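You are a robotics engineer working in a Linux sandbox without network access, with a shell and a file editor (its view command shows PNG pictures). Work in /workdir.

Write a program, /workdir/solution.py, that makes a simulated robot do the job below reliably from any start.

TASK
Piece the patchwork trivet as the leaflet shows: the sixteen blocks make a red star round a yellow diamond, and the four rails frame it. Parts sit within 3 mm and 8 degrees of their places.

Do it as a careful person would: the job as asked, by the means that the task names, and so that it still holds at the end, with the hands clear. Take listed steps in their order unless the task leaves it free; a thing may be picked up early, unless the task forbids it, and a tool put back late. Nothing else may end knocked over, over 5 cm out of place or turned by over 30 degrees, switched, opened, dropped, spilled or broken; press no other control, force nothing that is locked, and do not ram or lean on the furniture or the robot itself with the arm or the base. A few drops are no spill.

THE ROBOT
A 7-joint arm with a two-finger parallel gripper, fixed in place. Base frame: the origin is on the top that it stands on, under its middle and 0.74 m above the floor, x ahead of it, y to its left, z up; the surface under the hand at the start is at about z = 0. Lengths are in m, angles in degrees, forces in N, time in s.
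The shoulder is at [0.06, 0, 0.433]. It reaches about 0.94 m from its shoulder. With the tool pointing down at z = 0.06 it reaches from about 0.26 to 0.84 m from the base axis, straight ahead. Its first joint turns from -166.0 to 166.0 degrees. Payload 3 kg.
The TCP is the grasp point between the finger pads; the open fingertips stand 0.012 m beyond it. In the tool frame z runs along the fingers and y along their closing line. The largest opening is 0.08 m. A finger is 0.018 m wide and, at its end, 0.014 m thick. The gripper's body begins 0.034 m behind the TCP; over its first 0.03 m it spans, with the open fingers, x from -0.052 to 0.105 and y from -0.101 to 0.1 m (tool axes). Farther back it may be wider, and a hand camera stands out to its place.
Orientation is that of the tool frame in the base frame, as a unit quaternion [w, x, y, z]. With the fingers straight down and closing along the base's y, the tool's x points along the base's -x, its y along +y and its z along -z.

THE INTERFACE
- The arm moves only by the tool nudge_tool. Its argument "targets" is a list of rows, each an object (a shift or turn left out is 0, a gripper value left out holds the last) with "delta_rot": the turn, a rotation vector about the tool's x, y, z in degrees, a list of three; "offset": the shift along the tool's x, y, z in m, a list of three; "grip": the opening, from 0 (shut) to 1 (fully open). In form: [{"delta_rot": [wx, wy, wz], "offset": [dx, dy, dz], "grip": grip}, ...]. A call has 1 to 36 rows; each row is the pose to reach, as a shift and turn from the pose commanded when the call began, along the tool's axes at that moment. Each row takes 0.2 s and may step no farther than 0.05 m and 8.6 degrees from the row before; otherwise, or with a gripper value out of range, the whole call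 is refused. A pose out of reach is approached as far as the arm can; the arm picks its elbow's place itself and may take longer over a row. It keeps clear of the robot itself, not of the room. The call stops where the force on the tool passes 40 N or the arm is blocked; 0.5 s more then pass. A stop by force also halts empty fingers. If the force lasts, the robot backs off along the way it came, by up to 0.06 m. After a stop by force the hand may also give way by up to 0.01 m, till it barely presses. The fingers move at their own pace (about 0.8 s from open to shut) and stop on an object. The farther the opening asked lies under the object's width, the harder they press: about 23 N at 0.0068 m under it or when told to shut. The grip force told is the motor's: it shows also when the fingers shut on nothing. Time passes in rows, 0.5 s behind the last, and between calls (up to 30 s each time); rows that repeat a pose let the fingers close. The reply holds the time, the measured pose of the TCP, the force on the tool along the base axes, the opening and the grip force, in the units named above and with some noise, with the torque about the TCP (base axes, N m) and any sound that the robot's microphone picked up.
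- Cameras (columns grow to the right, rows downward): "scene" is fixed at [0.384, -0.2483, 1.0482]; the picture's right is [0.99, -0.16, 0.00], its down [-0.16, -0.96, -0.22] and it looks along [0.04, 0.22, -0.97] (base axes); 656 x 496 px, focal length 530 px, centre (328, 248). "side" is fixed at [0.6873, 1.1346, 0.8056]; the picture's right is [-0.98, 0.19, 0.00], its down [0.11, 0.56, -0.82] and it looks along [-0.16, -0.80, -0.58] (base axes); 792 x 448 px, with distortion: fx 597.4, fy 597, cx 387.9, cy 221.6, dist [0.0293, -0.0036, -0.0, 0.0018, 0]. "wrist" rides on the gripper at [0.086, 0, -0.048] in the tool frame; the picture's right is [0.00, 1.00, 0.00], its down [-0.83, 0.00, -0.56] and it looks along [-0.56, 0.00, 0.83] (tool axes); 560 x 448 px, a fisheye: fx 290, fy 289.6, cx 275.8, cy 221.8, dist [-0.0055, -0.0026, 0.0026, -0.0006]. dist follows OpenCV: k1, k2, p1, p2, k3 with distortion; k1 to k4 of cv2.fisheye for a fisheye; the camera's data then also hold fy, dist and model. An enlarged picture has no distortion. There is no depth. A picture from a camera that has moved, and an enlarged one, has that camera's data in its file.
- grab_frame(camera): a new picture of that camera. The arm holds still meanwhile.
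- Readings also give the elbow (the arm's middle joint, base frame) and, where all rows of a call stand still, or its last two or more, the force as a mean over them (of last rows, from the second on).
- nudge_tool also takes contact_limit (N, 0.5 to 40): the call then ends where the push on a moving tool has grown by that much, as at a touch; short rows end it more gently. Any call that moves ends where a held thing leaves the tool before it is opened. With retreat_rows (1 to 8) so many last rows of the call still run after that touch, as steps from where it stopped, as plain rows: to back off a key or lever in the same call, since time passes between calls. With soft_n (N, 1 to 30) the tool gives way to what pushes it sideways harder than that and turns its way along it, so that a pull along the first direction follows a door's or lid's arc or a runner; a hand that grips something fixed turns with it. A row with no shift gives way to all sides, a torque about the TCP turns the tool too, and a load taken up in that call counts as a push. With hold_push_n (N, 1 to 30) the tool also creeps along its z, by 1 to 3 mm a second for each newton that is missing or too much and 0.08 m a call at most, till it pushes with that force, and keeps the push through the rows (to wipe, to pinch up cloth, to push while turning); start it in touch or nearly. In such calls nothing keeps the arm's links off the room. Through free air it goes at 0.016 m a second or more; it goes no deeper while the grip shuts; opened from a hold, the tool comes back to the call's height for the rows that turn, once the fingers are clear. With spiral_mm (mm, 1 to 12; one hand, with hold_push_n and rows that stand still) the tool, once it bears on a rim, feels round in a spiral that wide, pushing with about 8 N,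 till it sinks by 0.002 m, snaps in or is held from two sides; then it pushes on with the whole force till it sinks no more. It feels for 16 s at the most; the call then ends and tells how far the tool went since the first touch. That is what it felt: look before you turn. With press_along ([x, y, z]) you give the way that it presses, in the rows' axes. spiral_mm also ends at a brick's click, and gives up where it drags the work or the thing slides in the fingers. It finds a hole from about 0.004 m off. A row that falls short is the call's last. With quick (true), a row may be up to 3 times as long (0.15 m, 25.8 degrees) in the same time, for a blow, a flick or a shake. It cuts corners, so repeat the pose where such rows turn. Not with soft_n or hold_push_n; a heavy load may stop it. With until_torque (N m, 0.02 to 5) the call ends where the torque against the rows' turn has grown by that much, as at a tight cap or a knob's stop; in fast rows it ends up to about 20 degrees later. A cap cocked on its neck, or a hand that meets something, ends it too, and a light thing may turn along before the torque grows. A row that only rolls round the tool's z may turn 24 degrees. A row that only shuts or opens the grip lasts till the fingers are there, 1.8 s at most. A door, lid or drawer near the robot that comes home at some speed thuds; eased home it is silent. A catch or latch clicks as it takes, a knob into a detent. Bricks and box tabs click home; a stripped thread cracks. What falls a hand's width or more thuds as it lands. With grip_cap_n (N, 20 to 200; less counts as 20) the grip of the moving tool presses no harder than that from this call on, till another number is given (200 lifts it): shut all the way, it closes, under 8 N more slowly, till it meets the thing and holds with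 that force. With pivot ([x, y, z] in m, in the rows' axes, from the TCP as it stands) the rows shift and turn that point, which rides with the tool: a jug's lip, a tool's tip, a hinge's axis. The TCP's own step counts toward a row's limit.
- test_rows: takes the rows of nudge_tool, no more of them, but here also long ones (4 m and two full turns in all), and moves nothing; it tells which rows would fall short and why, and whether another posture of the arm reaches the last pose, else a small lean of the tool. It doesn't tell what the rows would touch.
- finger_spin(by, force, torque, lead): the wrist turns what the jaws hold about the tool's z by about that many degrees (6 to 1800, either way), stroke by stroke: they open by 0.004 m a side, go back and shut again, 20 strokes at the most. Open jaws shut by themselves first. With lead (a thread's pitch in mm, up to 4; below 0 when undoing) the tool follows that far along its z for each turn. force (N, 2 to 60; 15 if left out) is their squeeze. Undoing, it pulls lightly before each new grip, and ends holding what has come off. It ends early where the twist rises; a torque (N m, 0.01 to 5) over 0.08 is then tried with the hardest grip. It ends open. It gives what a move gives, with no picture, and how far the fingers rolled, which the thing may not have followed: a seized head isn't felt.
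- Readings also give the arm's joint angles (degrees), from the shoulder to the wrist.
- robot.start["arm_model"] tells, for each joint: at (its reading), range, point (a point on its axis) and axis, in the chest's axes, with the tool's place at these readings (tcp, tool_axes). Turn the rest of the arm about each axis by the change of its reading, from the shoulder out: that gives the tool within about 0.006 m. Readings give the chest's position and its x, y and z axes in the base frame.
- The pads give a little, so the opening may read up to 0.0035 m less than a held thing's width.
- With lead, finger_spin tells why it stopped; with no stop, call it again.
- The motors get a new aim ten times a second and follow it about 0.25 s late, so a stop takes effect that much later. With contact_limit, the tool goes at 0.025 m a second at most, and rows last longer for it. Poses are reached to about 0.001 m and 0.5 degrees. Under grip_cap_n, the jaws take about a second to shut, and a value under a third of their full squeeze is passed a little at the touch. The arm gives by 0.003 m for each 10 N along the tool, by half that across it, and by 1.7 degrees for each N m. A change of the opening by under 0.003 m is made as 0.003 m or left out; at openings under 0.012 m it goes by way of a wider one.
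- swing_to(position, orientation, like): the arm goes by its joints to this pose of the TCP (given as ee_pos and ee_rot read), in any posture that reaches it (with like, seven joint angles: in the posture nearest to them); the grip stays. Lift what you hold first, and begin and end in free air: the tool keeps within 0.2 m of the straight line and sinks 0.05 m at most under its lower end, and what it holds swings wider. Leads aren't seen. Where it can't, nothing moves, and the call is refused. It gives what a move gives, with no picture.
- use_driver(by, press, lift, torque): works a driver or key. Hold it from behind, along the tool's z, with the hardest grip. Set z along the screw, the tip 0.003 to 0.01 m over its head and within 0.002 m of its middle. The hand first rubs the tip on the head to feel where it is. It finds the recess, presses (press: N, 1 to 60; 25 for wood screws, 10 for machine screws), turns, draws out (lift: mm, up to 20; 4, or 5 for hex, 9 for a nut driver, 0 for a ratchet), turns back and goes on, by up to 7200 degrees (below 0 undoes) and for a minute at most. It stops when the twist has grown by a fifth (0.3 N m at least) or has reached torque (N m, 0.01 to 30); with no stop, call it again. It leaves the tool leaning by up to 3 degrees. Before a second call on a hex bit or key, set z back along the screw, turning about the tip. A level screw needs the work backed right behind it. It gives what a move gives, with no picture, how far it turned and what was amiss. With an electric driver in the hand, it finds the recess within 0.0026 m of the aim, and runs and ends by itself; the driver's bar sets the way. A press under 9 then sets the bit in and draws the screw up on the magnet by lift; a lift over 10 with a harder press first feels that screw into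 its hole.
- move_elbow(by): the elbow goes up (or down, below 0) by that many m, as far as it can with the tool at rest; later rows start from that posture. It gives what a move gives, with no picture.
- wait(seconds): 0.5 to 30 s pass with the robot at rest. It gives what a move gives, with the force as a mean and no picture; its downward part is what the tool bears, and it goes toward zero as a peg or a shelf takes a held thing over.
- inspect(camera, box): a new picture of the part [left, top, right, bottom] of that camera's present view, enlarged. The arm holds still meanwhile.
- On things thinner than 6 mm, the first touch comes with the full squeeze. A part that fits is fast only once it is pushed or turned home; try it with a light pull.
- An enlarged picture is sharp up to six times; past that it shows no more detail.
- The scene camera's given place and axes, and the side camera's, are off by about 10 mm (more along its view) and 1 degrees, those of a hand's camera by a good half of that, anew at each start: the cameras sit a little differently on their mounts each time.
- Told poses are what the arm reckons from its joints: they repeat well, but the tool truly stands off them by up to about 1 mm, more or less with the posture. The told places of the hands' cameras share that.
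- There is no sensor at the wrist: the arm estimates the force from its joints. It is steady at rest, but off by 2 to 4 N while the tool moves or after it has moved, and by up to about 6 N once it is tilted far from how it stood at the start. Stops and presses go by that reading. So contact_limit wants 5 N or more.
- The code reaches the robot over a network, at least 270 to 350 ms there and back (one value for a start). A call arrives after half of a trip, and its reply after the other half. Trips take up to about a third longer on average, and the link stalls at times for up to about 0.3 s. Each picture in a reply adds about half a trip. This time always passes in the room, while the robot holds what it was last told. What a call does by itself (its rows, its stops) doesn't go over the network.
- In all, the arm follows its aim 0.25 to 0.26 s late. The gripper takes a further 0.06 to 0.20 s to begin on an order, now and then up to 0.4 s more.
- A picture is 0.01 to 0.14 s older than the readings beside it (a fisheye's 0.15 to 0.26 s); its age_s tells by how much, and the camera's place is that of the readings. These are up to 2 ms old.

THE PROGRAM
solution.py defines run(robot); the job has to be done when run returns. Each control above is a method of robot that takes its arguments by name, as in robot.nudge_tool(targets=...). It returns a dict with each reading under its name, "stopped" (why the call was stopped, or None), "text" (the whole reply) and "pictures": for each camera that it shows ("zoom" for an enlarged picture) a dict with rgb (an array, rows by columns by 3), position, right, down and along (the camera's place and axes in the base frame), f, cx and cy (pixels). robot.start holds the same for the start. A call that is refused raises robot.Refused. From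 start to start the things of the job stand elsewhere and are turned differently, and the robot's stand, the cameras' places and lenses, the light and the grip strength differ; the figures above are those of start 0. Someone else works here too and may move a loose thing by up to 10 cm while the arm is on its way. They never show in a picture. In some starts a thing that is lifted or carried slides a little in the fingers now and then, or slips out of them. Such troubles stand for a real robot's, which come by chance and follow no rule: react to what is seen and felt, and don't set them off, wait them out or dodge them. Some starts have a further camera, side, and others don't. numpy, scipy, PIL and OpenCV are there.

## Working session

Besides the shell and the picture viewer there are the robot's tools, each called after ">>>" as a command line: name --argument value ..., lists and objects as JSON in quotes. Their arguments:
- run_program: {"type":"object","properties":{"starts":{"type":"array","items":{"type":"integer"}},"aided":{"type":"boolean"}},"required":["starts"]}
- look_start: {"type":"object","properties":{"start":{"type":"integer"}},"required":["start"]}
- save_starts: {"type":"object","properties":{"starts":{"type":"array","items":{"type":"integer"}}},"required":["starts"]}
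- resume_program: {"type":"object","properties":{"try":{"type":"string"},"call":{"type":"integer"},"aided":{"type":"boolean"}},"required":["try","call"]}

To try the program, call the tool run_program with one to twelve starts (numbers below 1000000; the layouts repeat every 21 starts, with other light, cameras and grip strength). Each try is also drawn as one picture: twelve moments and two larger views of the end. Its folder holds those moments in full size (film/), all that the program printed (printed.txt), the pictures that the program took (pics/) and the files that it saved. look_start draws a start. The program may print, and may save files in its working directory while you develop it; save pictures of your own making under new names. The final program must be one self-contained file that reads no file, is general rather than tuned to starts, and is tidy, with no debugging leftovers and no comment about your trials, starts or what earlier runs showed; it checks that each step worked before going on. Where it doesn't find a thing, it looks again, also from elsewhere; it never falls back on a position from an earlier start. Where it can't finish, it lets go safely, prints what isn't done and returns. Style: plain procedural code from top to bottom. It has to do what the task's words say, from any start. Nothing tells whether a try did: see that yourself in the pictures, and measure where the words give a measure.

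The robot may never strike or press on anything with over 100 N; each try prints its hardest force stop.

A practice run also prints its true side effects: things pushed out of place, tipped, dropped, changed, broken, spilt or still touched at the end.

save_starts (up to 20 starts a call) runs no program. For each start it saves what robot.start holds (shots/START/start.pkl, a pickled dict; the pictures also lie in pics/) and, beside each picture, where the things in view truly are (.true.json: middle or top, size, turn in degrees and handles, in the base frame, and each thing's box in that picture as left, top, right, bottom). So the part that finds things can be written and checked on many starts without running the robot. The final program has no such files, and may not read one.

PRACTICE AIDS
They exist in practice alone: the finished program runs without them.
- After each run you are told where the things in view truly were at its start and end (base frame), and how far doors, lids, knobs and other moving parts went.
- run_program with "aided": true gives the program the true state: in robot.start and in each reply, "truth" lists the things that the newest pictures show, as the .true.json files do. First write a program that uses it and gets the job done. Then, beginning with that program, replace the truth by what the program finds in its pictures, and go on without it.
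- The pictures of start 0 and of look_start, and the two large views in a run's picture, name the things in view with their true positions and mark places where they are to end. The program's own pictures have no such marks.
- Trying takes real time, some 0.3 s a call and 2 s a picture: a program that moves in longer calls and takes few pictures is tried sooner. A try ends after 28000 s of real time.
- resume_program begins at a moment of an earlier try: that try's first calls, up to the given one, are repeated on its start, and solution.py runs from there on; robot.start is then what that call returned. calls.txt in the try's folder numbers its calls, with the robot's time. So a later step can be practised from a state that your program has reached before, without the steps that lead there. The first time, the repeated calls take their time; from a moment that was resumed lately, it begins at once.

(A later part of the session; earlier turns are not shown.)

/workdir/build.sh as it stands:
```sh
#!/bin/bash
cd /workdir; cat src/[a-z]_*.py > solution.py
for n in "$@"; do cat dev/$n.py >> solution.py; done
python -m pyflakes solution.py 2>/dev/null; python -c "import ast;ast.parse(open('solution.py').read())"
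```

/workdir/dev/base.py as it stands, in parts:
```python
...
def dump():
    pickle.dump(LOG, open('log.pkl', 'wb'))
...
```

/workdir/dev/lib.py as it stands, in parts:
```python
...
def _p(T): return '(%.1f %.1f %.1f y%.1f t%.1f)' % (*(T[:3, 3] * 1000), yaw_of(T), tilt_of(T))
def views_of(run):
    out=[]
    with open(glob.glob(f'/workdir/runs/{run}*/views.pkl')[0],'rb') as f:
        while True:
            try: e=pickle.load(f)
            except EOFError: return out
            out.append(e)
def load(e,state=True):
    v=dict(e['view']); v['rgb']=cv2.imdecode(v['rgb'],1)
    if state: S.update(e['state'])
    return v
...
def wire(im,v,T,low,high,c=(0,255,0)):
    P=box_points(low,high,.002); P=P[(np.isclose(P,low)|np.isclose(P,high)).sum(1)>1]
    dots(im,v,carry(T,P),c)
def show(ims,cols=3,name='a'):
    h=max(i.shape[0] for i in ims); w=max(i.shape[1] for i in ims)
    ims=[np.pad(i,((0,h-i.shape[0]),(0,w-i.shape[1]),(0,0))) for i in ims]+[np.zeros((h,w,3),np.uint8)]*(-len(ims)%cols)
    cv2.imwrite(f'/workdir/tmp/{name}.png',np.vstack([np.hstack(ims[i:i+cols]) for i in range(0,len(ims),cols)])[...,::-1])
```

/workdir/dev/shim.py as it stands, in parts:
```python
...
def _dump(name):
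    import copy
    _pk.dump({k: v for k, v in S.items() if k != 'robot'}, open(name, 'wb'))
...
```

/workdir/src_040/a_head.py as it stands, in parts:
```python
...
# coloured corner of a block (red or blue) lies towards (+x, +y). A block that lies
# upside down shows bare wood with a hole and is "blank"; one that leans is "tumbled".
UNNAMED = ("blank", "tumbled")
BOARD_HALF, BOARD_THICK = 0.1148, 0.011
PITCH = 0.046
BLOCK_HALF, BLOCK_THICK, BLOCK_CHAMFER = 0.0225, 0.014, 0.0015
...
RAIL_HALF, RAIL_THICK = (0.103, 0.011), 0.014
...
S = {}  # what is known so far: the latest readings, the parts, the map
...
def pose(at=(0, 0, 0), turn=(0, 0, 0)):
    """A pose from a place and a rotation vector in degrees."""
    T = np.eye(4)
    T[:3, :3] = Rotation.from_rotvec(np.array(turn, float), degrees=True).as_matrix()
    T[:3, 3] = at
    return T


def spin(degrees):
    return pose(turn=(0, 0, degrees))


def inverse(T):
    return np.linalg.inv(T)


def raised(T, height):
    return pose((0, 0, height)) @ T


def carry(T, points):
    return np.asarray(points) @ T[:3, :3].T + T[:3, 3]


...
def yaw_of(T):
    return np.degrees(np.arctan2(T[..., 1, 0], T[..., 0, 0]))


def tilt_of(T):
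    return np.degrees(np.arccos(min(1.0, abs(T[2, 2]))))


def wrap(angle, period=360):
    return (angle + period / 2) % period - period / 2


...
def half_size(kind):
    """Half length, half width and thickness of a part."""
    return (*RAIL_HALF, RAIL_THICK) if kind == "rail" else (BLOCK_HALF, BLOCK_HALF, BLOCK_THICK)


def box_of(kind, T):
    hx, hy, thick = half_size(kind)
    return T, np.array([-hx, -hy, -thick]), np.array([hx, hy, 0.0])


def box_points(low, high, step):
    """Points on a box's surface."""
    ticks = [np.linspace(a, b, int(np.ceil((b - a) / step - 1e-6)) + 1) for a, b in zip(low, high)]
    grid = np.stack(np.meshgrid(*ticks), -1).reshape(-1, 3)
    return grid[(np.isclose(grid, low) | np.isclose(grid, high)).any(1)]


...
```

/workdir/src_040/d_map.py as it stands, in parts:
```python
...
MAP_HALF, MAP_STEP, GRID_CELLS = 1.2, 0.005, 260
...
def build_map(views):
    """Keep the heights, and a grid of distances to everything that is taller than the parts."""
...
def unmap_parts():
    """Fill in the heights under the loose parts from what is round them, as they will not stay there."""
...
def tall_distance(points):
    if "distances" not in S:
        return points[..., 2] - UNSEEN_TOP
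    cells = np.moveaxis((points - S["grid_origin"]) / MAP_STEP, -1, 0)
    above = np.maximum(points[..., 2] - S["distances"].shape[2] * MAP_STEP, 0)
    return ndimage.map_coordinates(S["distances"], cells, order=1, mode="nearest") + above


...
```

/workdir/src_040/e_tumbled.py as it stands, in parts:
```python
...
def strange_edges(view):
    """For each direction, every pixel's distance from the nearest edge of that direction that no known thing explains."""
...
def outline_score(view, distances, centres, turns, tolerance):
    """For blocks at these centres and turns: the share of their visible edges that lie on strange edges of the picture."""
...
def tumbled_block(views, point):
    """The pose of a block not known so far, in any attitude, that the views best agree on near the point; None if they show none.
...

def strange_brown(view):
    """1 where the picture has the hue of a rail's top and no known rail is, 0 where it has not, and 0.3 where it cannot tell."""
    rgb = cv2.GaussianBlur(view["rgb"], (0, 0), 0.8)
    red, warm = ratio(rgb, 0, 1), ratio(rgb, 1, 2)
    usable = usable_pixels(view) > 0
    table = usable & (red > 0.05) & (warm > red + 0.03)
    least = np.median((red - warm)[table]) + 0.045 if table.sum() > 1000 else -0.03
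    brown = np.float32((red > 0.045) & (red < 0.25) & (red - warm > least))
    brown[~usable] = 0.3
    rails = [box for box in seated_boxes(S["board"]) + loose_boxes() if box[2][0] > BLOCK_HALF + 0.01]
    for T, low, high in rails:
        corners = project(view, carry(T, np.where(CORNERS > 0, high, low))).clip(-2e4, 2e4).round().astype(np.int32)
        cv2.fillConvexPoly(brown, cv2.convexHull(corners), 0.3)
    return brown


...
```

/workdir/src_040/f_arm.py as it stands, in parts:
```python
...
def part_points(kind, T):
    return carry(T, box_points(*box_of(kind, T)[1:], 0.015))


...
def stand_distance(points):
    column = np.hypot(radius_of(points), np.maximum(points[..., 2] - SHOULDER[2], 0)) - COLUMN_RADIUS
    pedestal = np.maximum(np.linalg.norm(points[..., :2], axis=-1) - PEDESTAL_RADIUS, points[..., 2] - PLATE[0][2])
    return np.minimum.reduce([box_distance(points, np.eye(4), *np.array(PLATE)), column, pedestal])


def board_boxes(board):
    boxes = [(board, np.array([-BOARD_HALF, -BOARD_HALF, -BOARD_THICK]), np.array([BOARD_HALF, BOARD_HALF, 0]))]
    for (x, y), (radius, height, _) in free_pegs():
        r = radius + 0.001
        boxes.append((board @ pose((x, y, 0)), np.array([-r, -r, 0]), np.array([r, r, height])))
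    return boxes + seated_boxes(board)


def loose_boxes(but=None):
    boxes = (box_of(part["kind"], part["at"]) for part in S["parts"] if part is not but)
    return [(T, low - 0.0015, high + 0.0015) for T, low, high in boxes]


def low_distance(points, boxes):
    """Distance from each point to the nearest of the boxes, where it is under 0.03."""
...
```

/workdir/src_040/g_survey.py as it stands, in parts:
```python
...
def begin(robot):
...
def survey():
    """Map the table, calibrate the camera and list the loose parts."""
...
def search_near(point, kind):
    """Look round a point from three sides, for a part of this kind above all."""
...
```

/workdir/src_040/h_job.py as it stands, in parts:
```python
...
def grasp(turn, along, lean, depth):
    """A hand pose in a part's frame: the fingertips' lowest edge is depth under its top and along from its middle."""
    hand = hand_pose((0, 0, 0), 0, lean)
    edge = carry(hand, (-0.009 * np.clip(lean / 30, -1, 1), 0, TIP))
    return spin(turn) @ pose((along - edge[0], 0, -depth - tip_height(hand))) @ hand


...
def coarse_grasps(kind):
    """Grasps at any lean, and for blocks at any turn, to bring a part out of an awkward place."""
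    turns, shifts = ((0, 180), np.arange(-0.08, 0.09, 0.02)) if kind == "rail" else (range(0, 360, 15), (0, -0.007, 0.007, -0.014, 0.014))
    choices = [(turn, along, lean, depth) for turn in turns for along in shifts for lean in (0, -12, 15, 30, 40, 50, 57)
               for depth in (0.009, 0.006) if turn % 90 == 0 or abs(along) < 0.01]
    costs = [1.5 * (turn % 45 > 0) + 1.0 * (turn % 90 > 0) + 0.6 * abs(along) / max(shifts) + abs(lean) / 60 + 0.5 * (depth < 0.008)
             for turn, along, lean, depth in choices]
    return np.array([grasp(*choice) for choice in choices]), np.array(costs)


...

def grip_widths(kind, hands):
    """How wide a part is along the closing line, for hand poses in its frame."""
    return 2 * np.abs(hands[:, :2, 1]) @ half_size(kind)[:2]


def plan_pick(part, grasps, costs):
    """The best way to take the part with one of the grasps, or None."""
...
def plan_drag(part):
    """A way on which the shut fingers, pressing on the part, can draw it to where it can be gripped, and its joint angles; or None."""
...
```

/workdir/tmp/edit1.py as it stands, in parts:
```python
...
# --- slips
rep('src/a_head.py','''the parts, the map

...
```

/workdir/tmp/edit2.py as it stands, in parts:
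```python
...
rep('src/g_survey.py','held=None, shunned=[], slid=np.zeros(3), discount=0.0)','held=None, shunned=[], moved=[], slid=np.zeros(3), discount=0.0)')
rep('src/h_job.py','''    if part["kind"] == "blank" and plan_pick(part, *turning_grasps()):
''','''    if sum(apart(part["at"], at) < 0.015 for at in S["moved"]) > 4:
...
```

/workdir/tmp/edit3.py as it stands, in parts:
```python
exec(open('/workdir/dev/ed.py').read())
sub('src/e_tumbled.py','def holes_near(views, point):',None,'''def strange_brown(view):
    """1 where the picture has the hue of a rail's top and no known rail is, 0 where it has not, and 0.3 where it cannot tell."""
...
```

View /workdir/tmp/m.png

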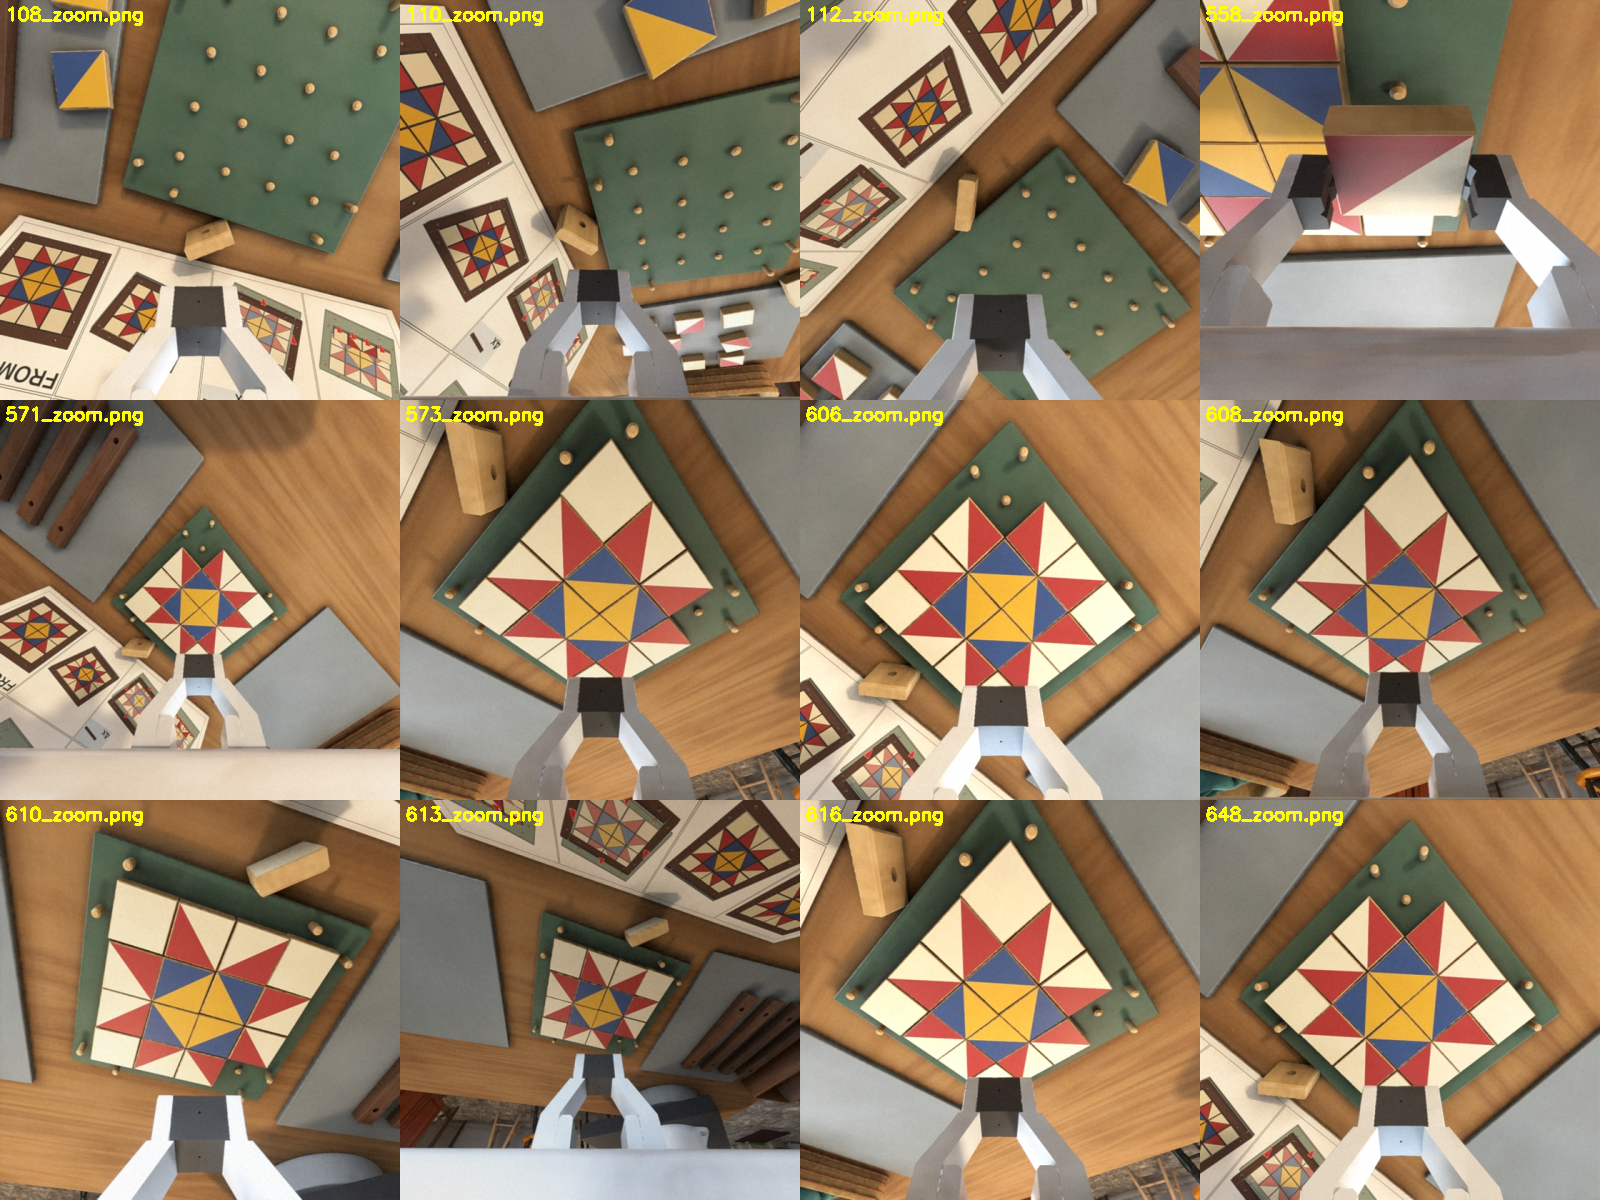

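```bash
cd /workdir && cat dev/e14.py dev/e15.py dev/e16.py; cat > dev/e19.py <<'E'
# after a resumed slip: survey, find the block, save the state
def _run(robot):
    begin(robot); survey()
    search_near(np.array([0.52, -0.129, 0]), 'cream')
    _dump('S2.pkl')
E
./build.sh shim e19
```

```text
_los = lower_onto_seat
_rng = None
def _drop():
    say('DROP', _p(S['hand'])); set_grip(S['opening'] + .012); note(S['robot'].wait(seconds=1)); held, S['held'] = S['held'], None
    move(raised(S['hand'], .015)); set_grip(0); S['held'] = held
    raise Slipped('dropped on purpose')
def lower_onto_seat(seat):
    global _rng
    if _rng is None: _rng = np.random.default_rng(int(abs(S['board'][0, 3]) * 1e6))
    if seat.get('dropped', 0) >= 1: return _los(seat)
    plan = plan_seating(seat)
    if plan is None: return False
    seat['dropped'] = 1
    (hover, low, deepest), joints = plan
    mode = _rng.uniform()
    if mode < .2: return _los(seat)
    if mode < .75:
        travel(hover, joints)
        off = _rng.choice([.001, .003, .006]); turn = _rng.choice([1, 4, 10]) * (.2 if seat['kind'] == 'rail' else 1)
        goal = pose((*_rng.normal(size=2) * off, 0)) @ hover @ spin(_rng.normal() * turn)
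        if min(np.min(hand_room(np.array([goal, raised(goal, .015)]), .06, held_points())), 1) > 0.001: move(goal)
        say('off seat', _p(inverse(S['board'] @ seat['at']) @ S['hand'] @ S['held']['at']))
        _drop()
    if seat['kind'] == 'rail': return _los(seat)
    for k in range(30):
        s = _rng.uniform(0, 1); p = s * S['hand'][:3, 3] + (1 - s) * hover[:3, 3]; p[2] = _rng.uniform(.08, .2)
        goal = hand_pose(p, _rng.uniform(0, 360), _rng.uniform(0, 35))
        a, j = rate_ways(np.array([[raised(goal, .015), goal]]), .06, held_points())
        if a[0] < 2 and go_to_best([goal], 0): _drop()
    return _los(seat)

_los = lower_onto_seat
_rng = None
def _drop():
    say('DROP', _p(S['hand']), _p(inverse(S['board']) @ S['hand'] @ S['held']['at'])); set_grip(S['opening'] + .012); note(S['robot'].wait(seconds=1)); held, S['held'] = S['held'], None
    move(raised(S['hand'], .015)); set_grip(0); S['held'] = held
    raise Slipped('dropped on purpose')
def _free(goal):
    return rate_ways(np.array([[raised(goal, .015), goal]]), .04, held_points())[0][0] < 3
def lower_onto_seat(seat):
    global _rng
    if _rng is None: _rng = np.random.default_rng(int(abs(S['board'][0, 3]) * 1e6))
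    if seat['kind'] != 'rail' or seat.get('dropped', 0) >= 2: return _los(seat)
    plan = plan_seating(seat)
    if plan is None: return False
    seat['dropped'] = seat.get('dropped', 0) + 1
    (hover, low, deepest), joints = plan
    mode = _rng.uniform()
    say('mode', round(mode, 2))
    if mode < .4:
        travel(hover, joints)
        off = _rng.choice([.001, .003, .006]); turn = _rng.choice([1, 4, 10]) * .2
        goal = pose((*_rng.normal(size=2) * off, 0)) @ hover @ spin(_rng.normal() * turn)
        if min(np.min(hand_room(np.array([goal, raised(goal, .015)]), .04, held_points())), 1) > 0.001: move(goal)
        _drop()
    for k in range(40):
        if mode < .55:
            s = _rng.uniform(0, 1); p = s * S['hand'][:3, 3] + (1 - s) * hover[:3, 3]; p[2] = _rng.uniform(.06, .2)
            goal = hand_pose(p, _rng.uniform(0, 360), _rng.uniform(0, 20))
        elif mode < .75:
            p = carry(S['board'], (*_rng.uniform(-.12, .12, 2), _rng.uniform(.045, .09)))
            goal = hand_pose(p, _rng.uniform(0, 360), 0)
        else:
            at = S['board'] @ spin(90 * _rng.integers(4)) @ pose((_rng.uniform(-.02, .02), BOARD_HALF + .011 + _rng.uniform(.003, .008), 0.04)) @ spin(180 * _rng.integers(2))
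            goal = at @ inverse(S['held']['at'])
        if _free(goal) and go_to_best([goal], 0):
            if mode >= .75:
                measure_grip(); feel(raised(S['hand'], -.03), step=.003)
            _drop()
    return _los(seat)
_ttf = try_to_fill
def try_to_fill(seat):
    if S['clock'] > 3000: raise RuntimeError('time')
    return _ttf(seat)

def fill_all(seats):
    rng = np.random.default_rng(1)
    for k in range(26):
        try:
            say('--- round', k)
            if S['held']: recover()
            rails = [p for p in S['parts'] if p['kind'] == 'rail']
            fallen = [p for p in rails if has_fallen(p)]
            if fallen and move_out(fallen[0]):
                S['moved'] = []; continue
            grasps, costs = fine_grasps('rail'); grasps, costs = grasps.reshape(-1, 4, 4), costs.ravel()
            part = easiest(sorted(rails, key=lambda p: apart(p['at'], S['hand'])), grasps, costs, 5)
            if not part or not pick(part, grasps, costs): continue
            places, c = free_places('rail')
            hands = raised(places[:60], 0.115) @ pose(turn=(rng.uniform(60, 80), 0, 0)) @ inverse(S['held']['at'])
            if not go_to_best(hands, c[:60]):
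                say('no pose'); set_aside(); continue
            at = release(0.03); note(S['robot'].wait(seconds=1)); move(raised(S['hand'], .03)); set_grip(0)
            search_near(at[:3, 3], 'rail')
        except Exception as e:
            say('TROUBLE', repr(e)); recover()
    return False
```

>>> resume_program --try "040_start384" --call 86

```text
start 384: the program crashed; ended at 158 s after 0 calls; force stops 0; side effects: none; picture: runs/041_start384/film.png
truly, at the start (base frame, m): trivet backboard middle [0.443, -0.016, 0.013], turned -48.0 degrees; cream quilt block middle [0.733, 0.25, 0.015], turned 135.0 degrees; red and cream quilt block middle [0.442, 0.428, 0.007], turned -87.0 degrees; red and cream quilt block middle [0.678, 0.301, 0.015], turned 137.0 degrees; cream quilt block middle [0.562, 0.178, 0.015], turned -130.0 degrees; red and cream quilt block middle [0.736, 0.1, 0.015], turned -54.0 degrees; blue and yellow quilt block middle [0.278, -0.108, 0.015], turned -40.0 degrees; blue and yellow quilt block middle [0.779, 0.169, 0.015], turned -168.0 degrees; red and cream quilt block middle [0.624, 0.249, 0.015], turned -29.0 degrees; red and cream quilt block middle [0.688, 0.142, 0.015], turned -139.0 degrees; blue and yellow quilt block middle [0.34, -0.154, 0.015], turned -29.0 degrees; blue and yellow quilt block middle [0.224, -0.057, 0.015], turned -41.0 degrees; red and cream quilt block middle [0.67, 0.075, 0.015], turned 137.0 degrees; cream quilt block middle [0.386, -0.224, 0.015], turned -37.0 degrees; red and cream quilt block middle [0.616, 0.126, 0.015], turned -135.0 degrees; red and cream quilt block middle [0.524, 0.519, 0.007], turned 87.0 degrees
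truly, at the end (base frame, m): trivet backboard middle [0.443, -0.016, 0.013], turned -48.0 degrees; cream quilt block middle [0.733, 0.25, 0.015], turned 135.0 degrees; red and cream quilt block middle [0.442, 0.428, 0.007], turned -87.0 degrees; red and cream quilt block middle [0.678, 0.301, 0.015], turned 137.0 degrees; cream quilt block middle [0.562, 0.178, 0.015], turned -130.0 degrees; red and cream quilt block middle [0.736, 0.1, 0.015], turned -54.0 degrees; blue and yellow quilt block middle [0.278, -0.108, 0.015], turned -40.0 degrees; blue and yellow quilt block middle [0.779, 0.169, 0.015], turned -168.0 degrees; red and cream quilt block middle [0.624, 0.249, 0.015], turned -29.0 degrees; red and cream quilt block middle [0.688, 0.142, 0.015], turned -139.0 degrees; blue and yellow quilt block middle [0.34, -0.154, 0.015], turned -29.0 degrees; blue and yellow quilt block middle [0.319, 0.208, 0.007], turned 30.0 degrees; red and cream quilt block middle [0.67, 0.075, 0.015], turned 137.0 degrees; cream quilt block middle [0.52, -0.129, 0.023], turned 174.0 degrees; red and cream quilt block middle [0.616, 0.126, 0.015], turned -135.0 degrees; red and cream quilt block middle [0.524, 0.519, 0.007], turned 87.0 degrees
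Traceback (most recent call last):
  File "solution.py", line 2413, in run
    try: _run(robot)
         ~~~~^^^^^^^
  File "solution.py", line 2421, in _run
    begin(robot); survey()
    ~~~~~^^^^^^^
  File "solution.py", line 1463, in begin
    lens = make_view(start["pictures"]["wrist"], start["grip_width"])
                     ~~~~~~~~~~~~~~~~~^^^^^^^^^
KeyError: 'wrist'
```

>>> save_starts --starts '[384]'

```text
shots/384: start.pkl, pics/000_scene.true.json, pics/000_wrist.true.json, pics/000_side.true.json
```

```bash
cd /workdir && python - <<'E'
import pickle,numpy as np
s=pickle.load(open('shots/384/start.pkl','rb'))
m={k:np.array(v).tolist() for k,v in s['arm_model'].items()}
open('dev/resume.py','w').write('''
# resuming: robot.start has no picture and no arm model
_begin = begin
def begin(robot):
    if 'wrist' in (robot.start.get('pictures') or {}) and 'arm_model' in robot.start: return _begin(robot)
    start = dict(robot.grab_frame(camera='wrist')); start.update(robot.wait(seconds=0.5), pictures=start['pictures'])
    start.setdefault('arm_model', %r); start['chest position'] = %r
    class R:
        def __getattr__(self, n): return start if n == 'start' else getattr(robot, n)
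    _begin(R())
''' % (m, list(s['chest position'])))
E
./build.sh shim resume e19
```

```text
(no output)
```

>>> resume_program --try "040_start384" --call 86

```text
start 384: the program ran to its end; ended at 261 s after 61 calls; force stops 0; side effects: none; picture: runs/043_start384/film.png
truly, at the start (base frame, m): trivet backboard middle [0.443, -0.016, 0.013], turned -48.0 degrees; cream quilt block middle [0.733, 0.25, 0.015], turned 135.0 degrees; red and cream quilt block middle [0.442, 0.428, 0.007], turned -87.0 degrees; red and cream quilt block middle [0.678, 0.301, 0.015], turned 137.0 degrees; cream quilt block middle [0.562, 0.178, 0.015], turned -130.0 degrees; red and cream quilt block middle [0.736, 0.1, 0.015], turned -54.0 degrees; blue and yellow quilt block middle [0.278, -0.108, 0.015], turned -40.0 degrees; blue and yellow quilt block middle [0.779, 0.169, 0.015], turned -168.0 degrees; red and cream quilt block middle [0.624, 0.249, 0.015], turned -29.0 degrees; red and cream quilt block middle [0.688, 0.142, 0.015], turned -139.0 degrees; blue and yellow quilt block middle [0.34, -0.154, 0.015], turned -29.0 degrees; blue and yellow quilt block middle [0.224, -0.057, 0.015], turned -41.0 degrees; red and cream quilt block middle [0.67, 0.075, 0.015], turned 137.0 degrees; cream quilt block middle [0.386, -0.224, 0.015], turned -37.0 degrees; red and cream quilt block middle [0.616, 0.126, 0.015], turned -135.0 degrees; red and cream quilt block middle [0.524, 0.519, 0.007], turned 87.0 degrees
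truly, at the end (base frame, m): trivet backboard middle [0.443, -0.016, 0.013], turned -48.0 degrees; cream quilt block middle [0.733, 0.25, 0.015], turned 135.0 degrees; red and cream quilt block middle [0.442, 0.428, 0.007], turned -87.0 degrees; red and cream quilt block middle [0.678, 0.301, 0.015], turned 137.0 degrees; cream quilt block middle [0.562, 0.178, 0.015], turned -130.0 degrees; red and cream quilt block middle [0.736, 0.1, 0.015], turned -54.0 degrees; blue and yellow quilt block middle [0.278, -0.108, 0.015], turned -40.0 degrees; blue and yellow quilt block middle [0.779, 0.169, 0.015], turned -168.0 degrees; red and cream quilt block middle [0.624, 0.249, 0.015], turned -29.0 degrees; red and cream quilt block middle [0.688, 0.142, 0.015], turned -139.0 degrees; blue and yellow quilt block middle [0.34, -0.154, 0.015], turned -29.0 degrees; blue and yellow quilt block middle [0.319, 0.208, 0.007], turned 30.0 degrees; red and cream quilt block middle [0.67, 0.075, 0.015], turned 137.0 degrees; cream quilt block middle [0.52, -0.129, 0.023], turned 174.0 degrees; red and cream quilt block middle [0.616, 0.126, 0.015], turned -135.0 degrees; red and cream quilt block middle [0.524, 0.519, 0.007], turned 87.0 degrees
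```

```bash
cd /workdir && tail -4 runs/043_start384/out.txt | cut -c1-400; cat > dev/t85.py <<'E'
exec(open('dev/lib.py').read())
S.update(pickle.load(open('runs/043_start384/S2.pkl','rb')))
part=[p for p in S['parts'] if p['kind']=='tumbled'][0]
B=inverse(S['board']); at=part['at']
print(_p(S['board']), _p(B@at)); print(np.round((B@at)[:3,:3]*100))
mid=carry(at,(0,0,-.007)); x0=carry(B,mid)[0]
for z in (0.01,0.02,0.03,0.04,0.05,0.06,0.08,0.1,0.13,0.16,0.2):
    ys=np.arange(0.11,0.35,0.001); d=tall_distance(carry(S['board'],np.column_stack([0*ys+x0,ys,0*ys+z-S['level']])))
    print(z, ys[np.argmax(d<0)].round(3))
print('plain',plan_pick(part,*coarse_grasps('tumbled')) is not None)
flip=pose((0,0,-BLOCK_THICK),(180,0,0))
g,c=coarse_grasps('tumbled')
p=plan_pick(part,flip@g,c); print('flipped',p and (p['cost'],_p(p['way'][-1])))
E
python dev/t85.py
```

```text
  82|  237 search_near (('cream',), array([ 520., -129.,    0.]))
  99|  260 tumbled_block -> False
  99|  260 search_near -> ('v25', [])
  99|  260 ENDTraceback (most recent call last):
  File "/workdir/dev/t85.py", line 3, in <module>
    part=[p for p in S['parts'] if p['kind']=='tumbled'][0]
         ~~~~~~~~~~~~~~~~~~~~~~~~~~~~~~~~~~~~~~~~~~~~~~~^^^
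IndexError: list index out of range
```

```bash
cd /workdir && cat > dev/t86.py <<'E'
exec(open('dev/lib.py').read())
S.update(pickle.load(open('runs/043_start384/S2.pkl','rb')))
E=views_of('043_start384'); V=[load(e,False) for e in E[-3:]]
ims=[]
for v in V:
    d=strange_edges(v).min(0); im=v['rgb'].copy(); im[d==0]=(0,255,255); ims.append(im)
c=np.array([0.52,-0.129,0.0226]); maps=[strange_edges(v) for v in V]
best=(0,)
for yaw in range(0,180,2):
  for dx,dy in itertools.product((-.001,0,.001),repeat=2):
    R=Rotation.from_matrix((spin(yaw)@pose(turn=(90,0,0)))[None,:3,:3])
    sc=[outline_score(v,m,c[None]+(dx,dy,0),R,0.001)[0] for v,m in zip(V,maps)]
    if np.prod(sc)>best[0]: best=(np.prod(sc),yaw,sc,dx,dy)
print(best)
T=pose(c+(best[3],best[4],0),(0,0,best[1]))@pose(turn=(90,0,0))@pose((0,0,.007))
print(low_distance(c[None],board_boxes(S['board'])+loose_boxes()),tall_distance(c[None]),stand_distance(c[None]))
for v in V:
    im=v['rgb'].copy(); wire(im,v,*box_of('tumbled',T)); ims.append(im)
show(ims,3)
B=inverse(S['board']); x0=carry(B,c)[0]; print(carry(B,c)*1000, wrap(best[1]-yaw_of(S['board']),180))
for z in (0.01,0.02,0.03,0.04,0.05,0.06,0.08,0.1,0.13,0.16,0.2):
    ys=np.arange(0.11,0.35,0.001); d=tall_distance(carry(S['board'],np.column_stack([0*ys+x0,ys,0*ys+z-S['level']])))
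    print(z, ys[np.argmax(d<0)].round(3),end='; ')
E
python dev/t86.py
```

```text
(np.float64(0.20768579024992773), 82, [np.float64(0.6833831392404206), np.float64(0.5778145350335324), np.float64(0.5259616286205147)], 0, -0.001)
[0.] [-0.] [0.4]
[ 17.7 133.6  10.8] 40.22182831401517
0.01 0.119; 0.02 0.119; 0.03 0.119; 0.04 0.121; 0.05 0.194; 0.06 0.201; 0.08 0.213; 0.1 0.22; 0.13 0.238; 0.16 0.253; 0.2 0.286; 
```

View /workdir/tmp/a.png

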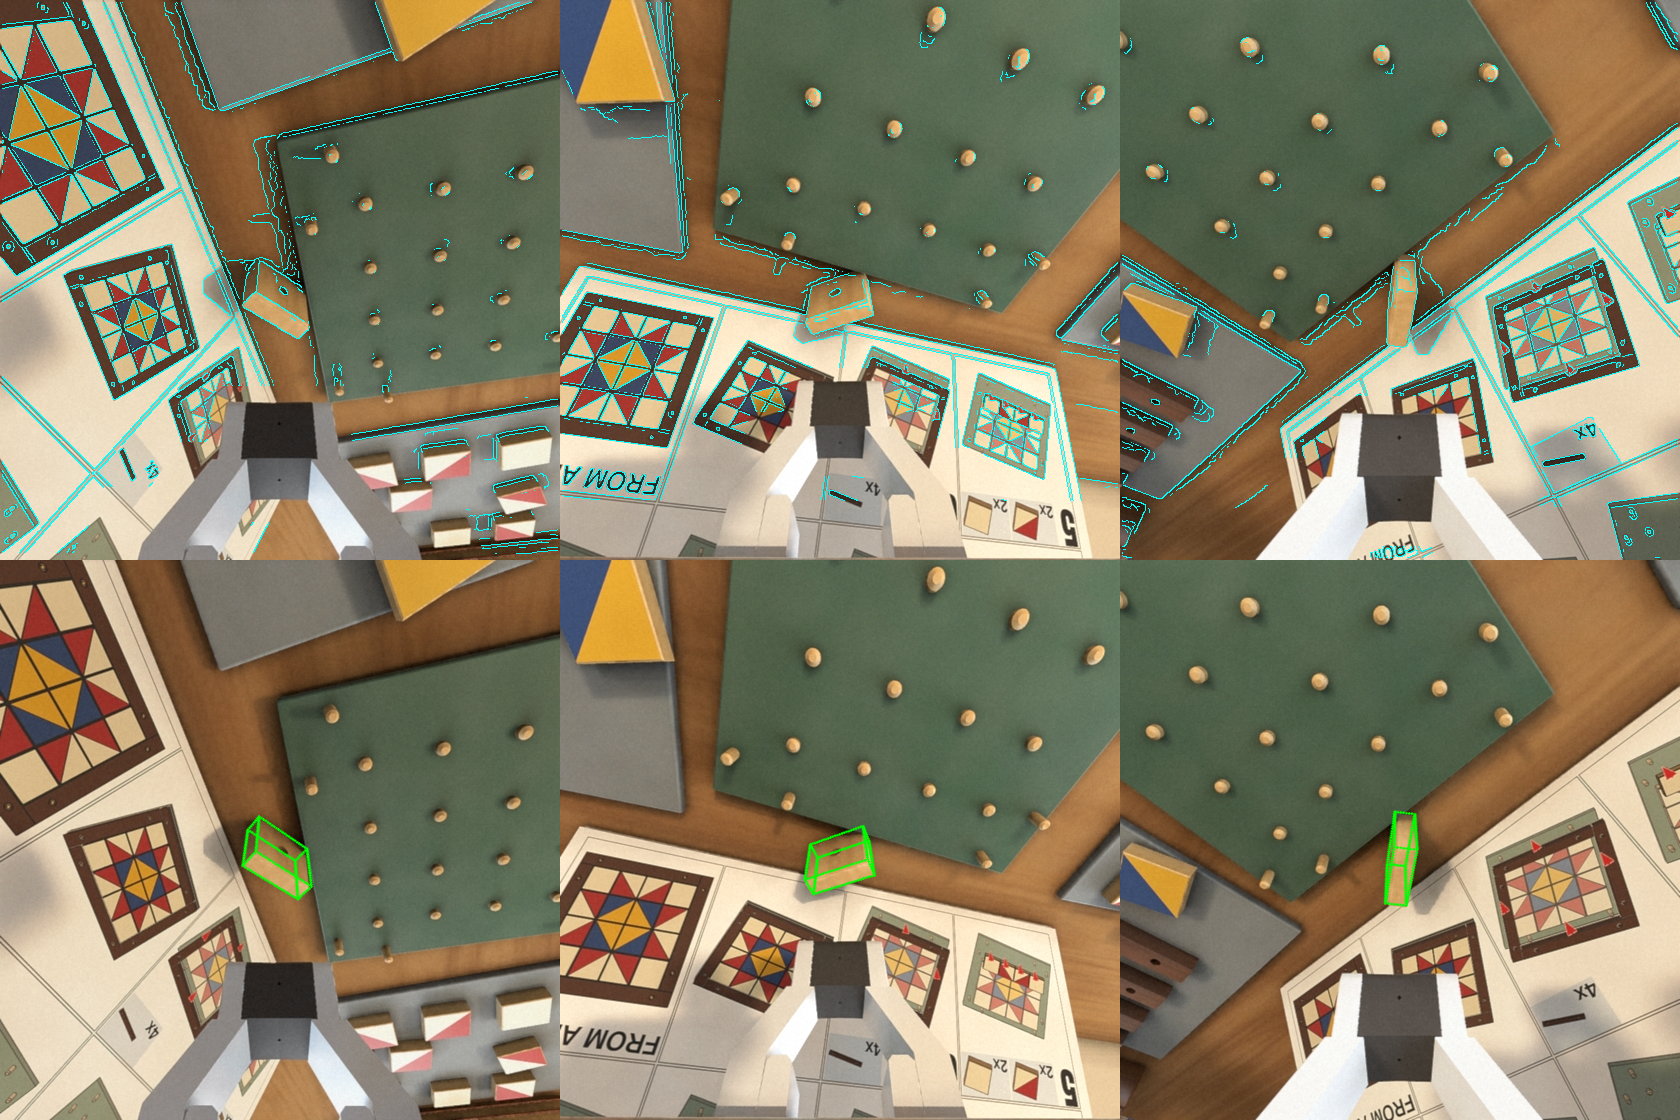

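```bash
cd /workdir && cat > dev/unmap.py <<'E'
# resuming: the fallen block must not get into the map
_hm = height_map
def height_map(views):
    out = _hm(views)
    t = (np.arange(len(out[0])) + 0.5) * MAP_STEP - MAP_HALF
    near = np.hypot(t[:, None] - 0.52, t[None] + 0.129) < 0.036
    for h in out: h[near & (h > 0.012)] = 0.0
    return out
E
cat > dev/t87.py <<'E'
exec(open('dev/lib.py').read()); exec(open('dev/unmap.py').read())
S.update(pickle.load(open('runs/043_start384/S2.pkl','rb')))
E=views_of('043_start384'); print([e['by'] for e in E])
V=[load(e,False) for e in E if e['by'] in('sweep','<listcomp>')]
build_map(V); unmap_parts()
V=[load(e,False) for e in E[-3:]]
at=tumbled_block(V,np.array([0.52,-0.129,0.011])); print(at is not None and _p(at))
part={'kind':'tumbled','at':at,'doubt':0.0}; S['parts'].append(part)
pickle.dump(S,open('tmp/S384.pkl','wb'))
B=inverse(S['board']); print(_p(B@at)); print(np.round((B@at)[:3,:3]*100))
flip=pose((0,0,-BLOCK_THICK),(180,0,0))
g,c=coarse_grasps('tumbled')
for d in (0,.004,.008):
  S['discount']=d
  for name,G in (('plain',g),('flipped',flip@g)):
    p=plan_pick(part,G,c); print(d,name,p and (p['cost'],_p(B@p['way'][-1])))
E
python dev/t87.py
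```

```text
['sweep', 'sweep', 'sweep', 'sweep', 'sweep', 'sweep', 'sweep', 'sweep', 'sweep', 'sweep', 'sweep', 'sweep', 'sweep', 'sweep', 'view_board_all_round', 'view_board_all_round', 'view_board_all_round', 'view_board_all_round', 'view_board_all_round', 'view_board_all_round', 'feel_level', 'view_from_above', 'view_from_above', 'view_from_above', 'view_from_above', 'view_from_above']
(526.9 -131.4 24.0 y82.4 t88.0)
(14.1 140.0 12.2 y-139.4 t88.0)
[[-76.   2. -65.]
 [-65.  -2.  76.]
 [  0. 100.   3.]]
0 plain None
0 flipped (np.float64(6.220298791663612), '(27.0 125.0 30.7 y-49.5 t35.0)')
0.004 plain None
0.004 flipped (np.float64(6.220298791663612), '(27.0 125.0 30.7 y-49.5 t35.0)')
0.008 plain None
0.008 flipped (np.float64(6.220298791663612), '(27.0 125.0 30.7 y-49.5 t35.0)')
```

```bash
cd /workdir && python - <<'E'
import re
def sub(p,old,new):
    s=open(p).read(); assert s.count(old)==1,(p,old,s.count(old)); open(p,'w').write(s.replace(old,new))
sub('src/a_head.py','''# upside down shows bare wood with a hole and is "blank"; one that leans is "tumbled".
UNNAMED = ("blank", "tumbled")
''','''# upside down shows bare wood with a hole and is "blank"; one that leans is "tumbled",
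# or "upright" where its uppermost edge counts as its top.
UNNAMED = ("blank", "tumbled", "upright")
''')
sub('src/a_head.py','''    return (*RAIL_HALF, RAIL_THICK) if kind == "rail" else (BLOCK_HALF, BLOCK_HALF, BLOCK_THICK)
''','''    sizes = {"rail": (*RAIL_HALF, RAIL_THICK), "upright": (BLOCK_HALF, BLOCK_THICK / 2, 2 * BLOCK_HALF)}
    return sizes.get(kind, (BLOCK_HALF, BLOCK_HALF, BLOCK_THICK))
''')
sub('src/h_job.py','''    turns, shifts = ((0, 180), np.arange(-0.08, 0.09, 0.02)) if kind == "rail" else (range(0, 360, 15), (0, -0.007, 0.007, -0.014, 0.014))
''','''    turns = (0, 180) if kind in ("rail", "upright") else range(0, 360, 15)
    shifts = np.arange(-0.08, 0.09, 0.02) if kind == "rail" else (0, -0.007, 0.007, -0.014, 0.014)
''')
sub('src/e_tumbled.py','''def strange_brown(view):
''','''def other_tops(part):
    """A steeply leaning block described anew, with its other face or its uppermost edge as its top."""
    if part["kind"] != "tumbled" or tilt_of(part["at"]) < 40:
        return []
    middle = part["at"] @ pose((0, 0, -BLOCK_THICK / 2))
    edges = [middle @ spin(turn) @ pose(turn=(90, 0, 0)) @ pose((0, 0, BLOCK_HALF)) for turn in range(0, 360, 90)]
    return [dict(part, at=middle @ pose((0, 0, -BLOCK_THICK / 2), (180, 0, 0))),
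            dict(part, kind="upright", at=max(edges, key=lambda T: T[2, 3]))]


def strange_brown(view):
''')
E
cat > dev/t88.py <<'E'
import os
os.environ['OMP_NUM_THREADS']='1'; os.environ['OPENBLAS_NUM_THREADS']='1'
exec(open('dev/lib.py').read())
import multiprocessing as mp
def one(path):
    S.update(pickle.load(open(path,'rb'))); rng=np.random.default_rng(len(path)+int(path.split('start')[1][:3]))
    S.update(parts=[],shunned=[],drags=[],discount=0.0,held=None,opening=0.0)
    for s in S['seats'][:15]: s['filled']=True
    out=[]
    for mode in ('edge','edge','edge','edge','lean','lean','lean','flat','flat'):
        for k in range(3000):
            tilt={'edge':90,'flat':0,'lean':rng.uniform(15,80)}[mode]
            mid=S['board']@pose((rng.uniform(-.12,.12),rng.uniform(.12,.19),0),(0,0,rng.uniform(0,360)))@pose(turn=(tilt,0,0))
            at=mid@pose((0,0,.007)); P=carry(at,box_points(*box_of('tumbled',at)[1:],.005)); dz=-P[:,2].min(); at=raised(at,dz); P[:,2]+=dz
            low=low_distance(P,board_boxes(S['board'])).min(); tall=tall_distance(P).min()+.004
            if low>0 and tall>0 and (mode!='lean' or min(low,tall)<.0015): break
        else: continue
        part={'kind':'tumbled','at':at,'doubt':0.0}; res=[]
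        for p in [part]+other_tops(part):
            S['parts']=[p]; plan=plan_pick(p,*coarse_grasps(p['kind'])); res.append(plan['cost'] if plan else np.inf)
        drag=None
        if not np.isfinite(min(res)): S['parts']=[part]; drag=plan_drag(part) is not None
        out.append((path[5:17],mode,round(tilt),_p(inverse(S['board'])@raised(mid,dz)),np.array(res+[np.inf]*(3-len(res))),drag))
    return out
paths={}
for p in sorted(glob.glob('runs/03[0-9]*/S.pkl')): paths[int(p.split('start')[1][:3])%21]=p
print(len(paths))
with mp.Pool(2) as P: R=sum(P.map(one,list(paths.values())),[])
pickle.dump(R,open('tmp/t88.pkl','wb'))
for mode in ('edge','lean','flat'):
    r=np.isfinite([x[4] for x in R if x[1]==mode]); print(mode,len(r),'now',r[:,0].sum(),'+flip',r[:,:2].any(1).sum(),'+upright',r.any(1).sum(),'drag',sum(x[5]==True for x in R if x[1]==mode))
for x in R:
    if x[5]==False: print(x[:4])
E
timeout 570 python dev/t88.py
```

```text
16
edge 64 now 10 +flip 11 +upright 37 drag 0
lean 48 now 27 +flip 27 +upright 33 drag 1
flat 32 now 31 +flip 31 +upright 31 drag 1
('032_start200', 'edge', 90, '(24.4 151.0 10.9 y23.4 t90.0)')
('031_start140', 'edge', 90, '(93.0 168.2 11.1 y-31.0 t90.0)')
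('031_start140', 'lean', 35, '(-26.0 145.2 7.3 y68.7 t35.3)')
('039_start352', 'edge', 90, '(99.5 134.1 11.1 y-7.4 t90.0)')
('039_start352', 'edge', 90, '(52.9 143.1 11.1 y178.1 t90.0)')
('039_start352', 'lean', 34, '(97.6 185.6 7.0 y68.5 t34.1)')
('033_start206', 'edge', 90, '(-26.1 168.7 11.3 y125.4 t90.0)')
('033_start206', 'edge', 90, '(67.2 153.0 11.3 y3.6 t90.0)')
('033_start206', 'edge', 90, '(-69.4 122.5 11.3 y-179.2 t90.0)')
('033_start206', 'lean', 64, '(64.0 162.5 12.2 y-59.3 t64.3)')
('035_start207', 'edge', 90, '(3.9 184.0 11.1 y-2.5 t90.0)')
('035_start207', 'lean', 57, '(9.6 177.8 11.2 y47.7 t56.9)')
('039_start344', 'edge', 90, '(0.7 158.4 10.9 y-4.6 t90.0)')
('039_start344', 'edge', 90, '(-59.1 134.8 10.9 y-162.8 t90.0)')
('039_start344', 'edge', 90, '(-35.5 148.0 10.9 y148.4 t90.0)')
('039_start344', 'edge', 90, '(-97.3 132.1 10.9 y-3.0 t90.0)')
('039_start344', 'lean', 53, '(52.5 132.4 10.6 y141.9 t52.8)')
('039_start348', 'edge', 90, '(-23.0 147.3 11.5 y-24.9 t90.0)')
('039_start348', 'edge', 90, '(-104.1 136.0 11.5 y-155.3 t90.0)')
('039_start348', 'edge', 90, '(96.7 154.5 11.5 y-12.1 t90.0)')
('039_start348', 'lean', 26, '(20.8 138.7 5.1 y-103.1 t25.7)')
('039_start348', 'lean', 38, '(18.0 151.9 8.5 y-127.4 t38.3)')
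('033_start208', 'edge', 90, '(15.5 179.7 11.1 y-26.2 t90.0)')
('039_start356', 'edge', 90, '(-14.6 164.2 11.3 y-179.1 t90.0)')
('039_start356', 'edge', 90, '(-43.3 177.5 11.3 y-12.0 t90.0)')
('039_start356', 'lean', 63, '(-0.2 167.4 12.1 y-64.6 t63.1)')
('035_start202', 'edge', 90, '(-102.1 157.9 11.2 y-131.7 t90.0)')
('035_start202', 'edge', 90, '(-62.2 135.7 11.2 y17.9 t90.0)')
('035_start202', 'edge', 90, '(-31.2 154.2 11.2 y18.8 t90.0)')
('035_start202', 'lean', 78, '(5.2 142.4 12.1 y42.9 t77.5)')
('035_start204', 'lean', 46, '(14.6 181.7 9.2 y146.8 t45.6)')
('032_start212', 'edge', 90, '(65.2 169.0 11.1 y-162.1 t90.0)')
('032_start212', 'edge', 90, '(-74.2 174.3 11.1 y-169.5 t90.0)')
('032_start212', 'lean', 78, '(38.7 187.2 12.0 y-41.6 t78.4)')
('032_start214', 'edge', 90, '(-49.4 143.1 10.9 y2.9 t90.0)')
('032_start214', 'edge', 90, '(-88.0 146.5 10.9 y-150.5 t90.0)')
('032_start214', 'edge', 90, '(47.6 132.8 10.9 y151.5 t90.0)')
('032_start214', 'lean', 61, '(-1.4 143.1 11.5 y171.6 t61.2)')
('032_start214', 'lean', 55, '(-44.5 130.9 10.8 y-137.7 t54.9)')
('039_start339', 'edge', 90, '(-45.3 139.2 11.2 y163.9 t90.0)')
('039_start339', 'lean', 42, '(-65.7 136.5 8.9 y-111.9 t41.8)')
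```

```bash
cd /workdir && cp src_040/*.py src/ && python - <<'E'
def sub(p,old,new):
    s=open(p).read(); assert s.count(old)==1,(p,old,s.count(old)); open(p,'w').write(s.replace(old,new))
sub('src/h_job.py','''def grip_widths(kind, hands):
    """How wide a part is along the closing line, for hand poses in its frame."""
    return 2 * np.abs(hands[:, :2, 1]) @ half_size(kind)[:2]
''','''def pinching_grasps(at):
    """Grasps of a tumbled block from above, however it leans. They may turn it, so they are a last resort.

    A steep block is taken near its top; any other down to its foot, or the fingers would ride up on it.
    """
    points, middle = part_points("tumbled", at), carry(at, (0, 0, -BLOCK_THICK / 2))
    if tilt_of(at) > 60:
        uphill = at[:3, :2] @ at[2, :2]
        middle = middle + 0.012 * uphill / np.linalg.norm(uphill)
    depth = 0.008 if tilt_of(at) > 60 else middle[2] - points[:, 2].min() - 0.003
    choices = list(itertools.product(range(0, 360, 10), (0, -0.007, 0.007), (0, -12, 15, 30, 45)))
    hands = inverse(at) @ pose(middle) @ np.array([grasp(*choice, depth) for choice in choices])
    askew = np.arccos(np.abs(hands[:, :3, 1]).max(1).clip(0, 1))
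    return hands, 4 * askew + [abs(along) * 100 + abs(lean) / 60 for _, along, lean in choices]


def grip_widths(kind, hands):
    """How wide a part is along the closing line, for hand poses in its frame."""
    return np.abs(hands[:, :3, 1]) @ np.multiply(half_size(kind), (2, 2, 1))
''')
s=open('dev/t88.py').read()
s=s.replace('''        for p in [part]+other_tops(part):
            S['parts']=[p]; plan=plan_pick(p,*coarse_grasps(p['kind'])); res.append(plan['cost'] if plan else np.inf)
''','''        S['parts']=[part]
        for g in (coarse_grasps('tumbled'),pinching_grasps(at)):
            plan=plan_pick(part,*g); res.append(plan['cost'] if plan else np.inf)
''').replace("'+flip'","'+pinch'")
open('dev/t88.py','w').write(s)
E
timeout 570 python dev/t88.py
```

```text
16
edge 64 now 10 +pinch 64 +upright 64 drag 0
lean 48 now 27 +pinch 44 +upright 44 drag 0
flat 32 now 31 +pinch 31 +upright 31 drag 1
('035_start207', 'lean', 57, '(9.6 177.8 11.2 y47.7 t56.9)')
('039_start348', 'lean', 38, '(18.0 151.9 8.5 y-127.4 t38.3)')
('032_start214', 'lean', 55, '(-104.7 136.1 10.8 y109.8 t54.7)')
('032_start214', 'lean', 55, '(-44.5 130.9 10.8 y-137.7 t54.9)')
```

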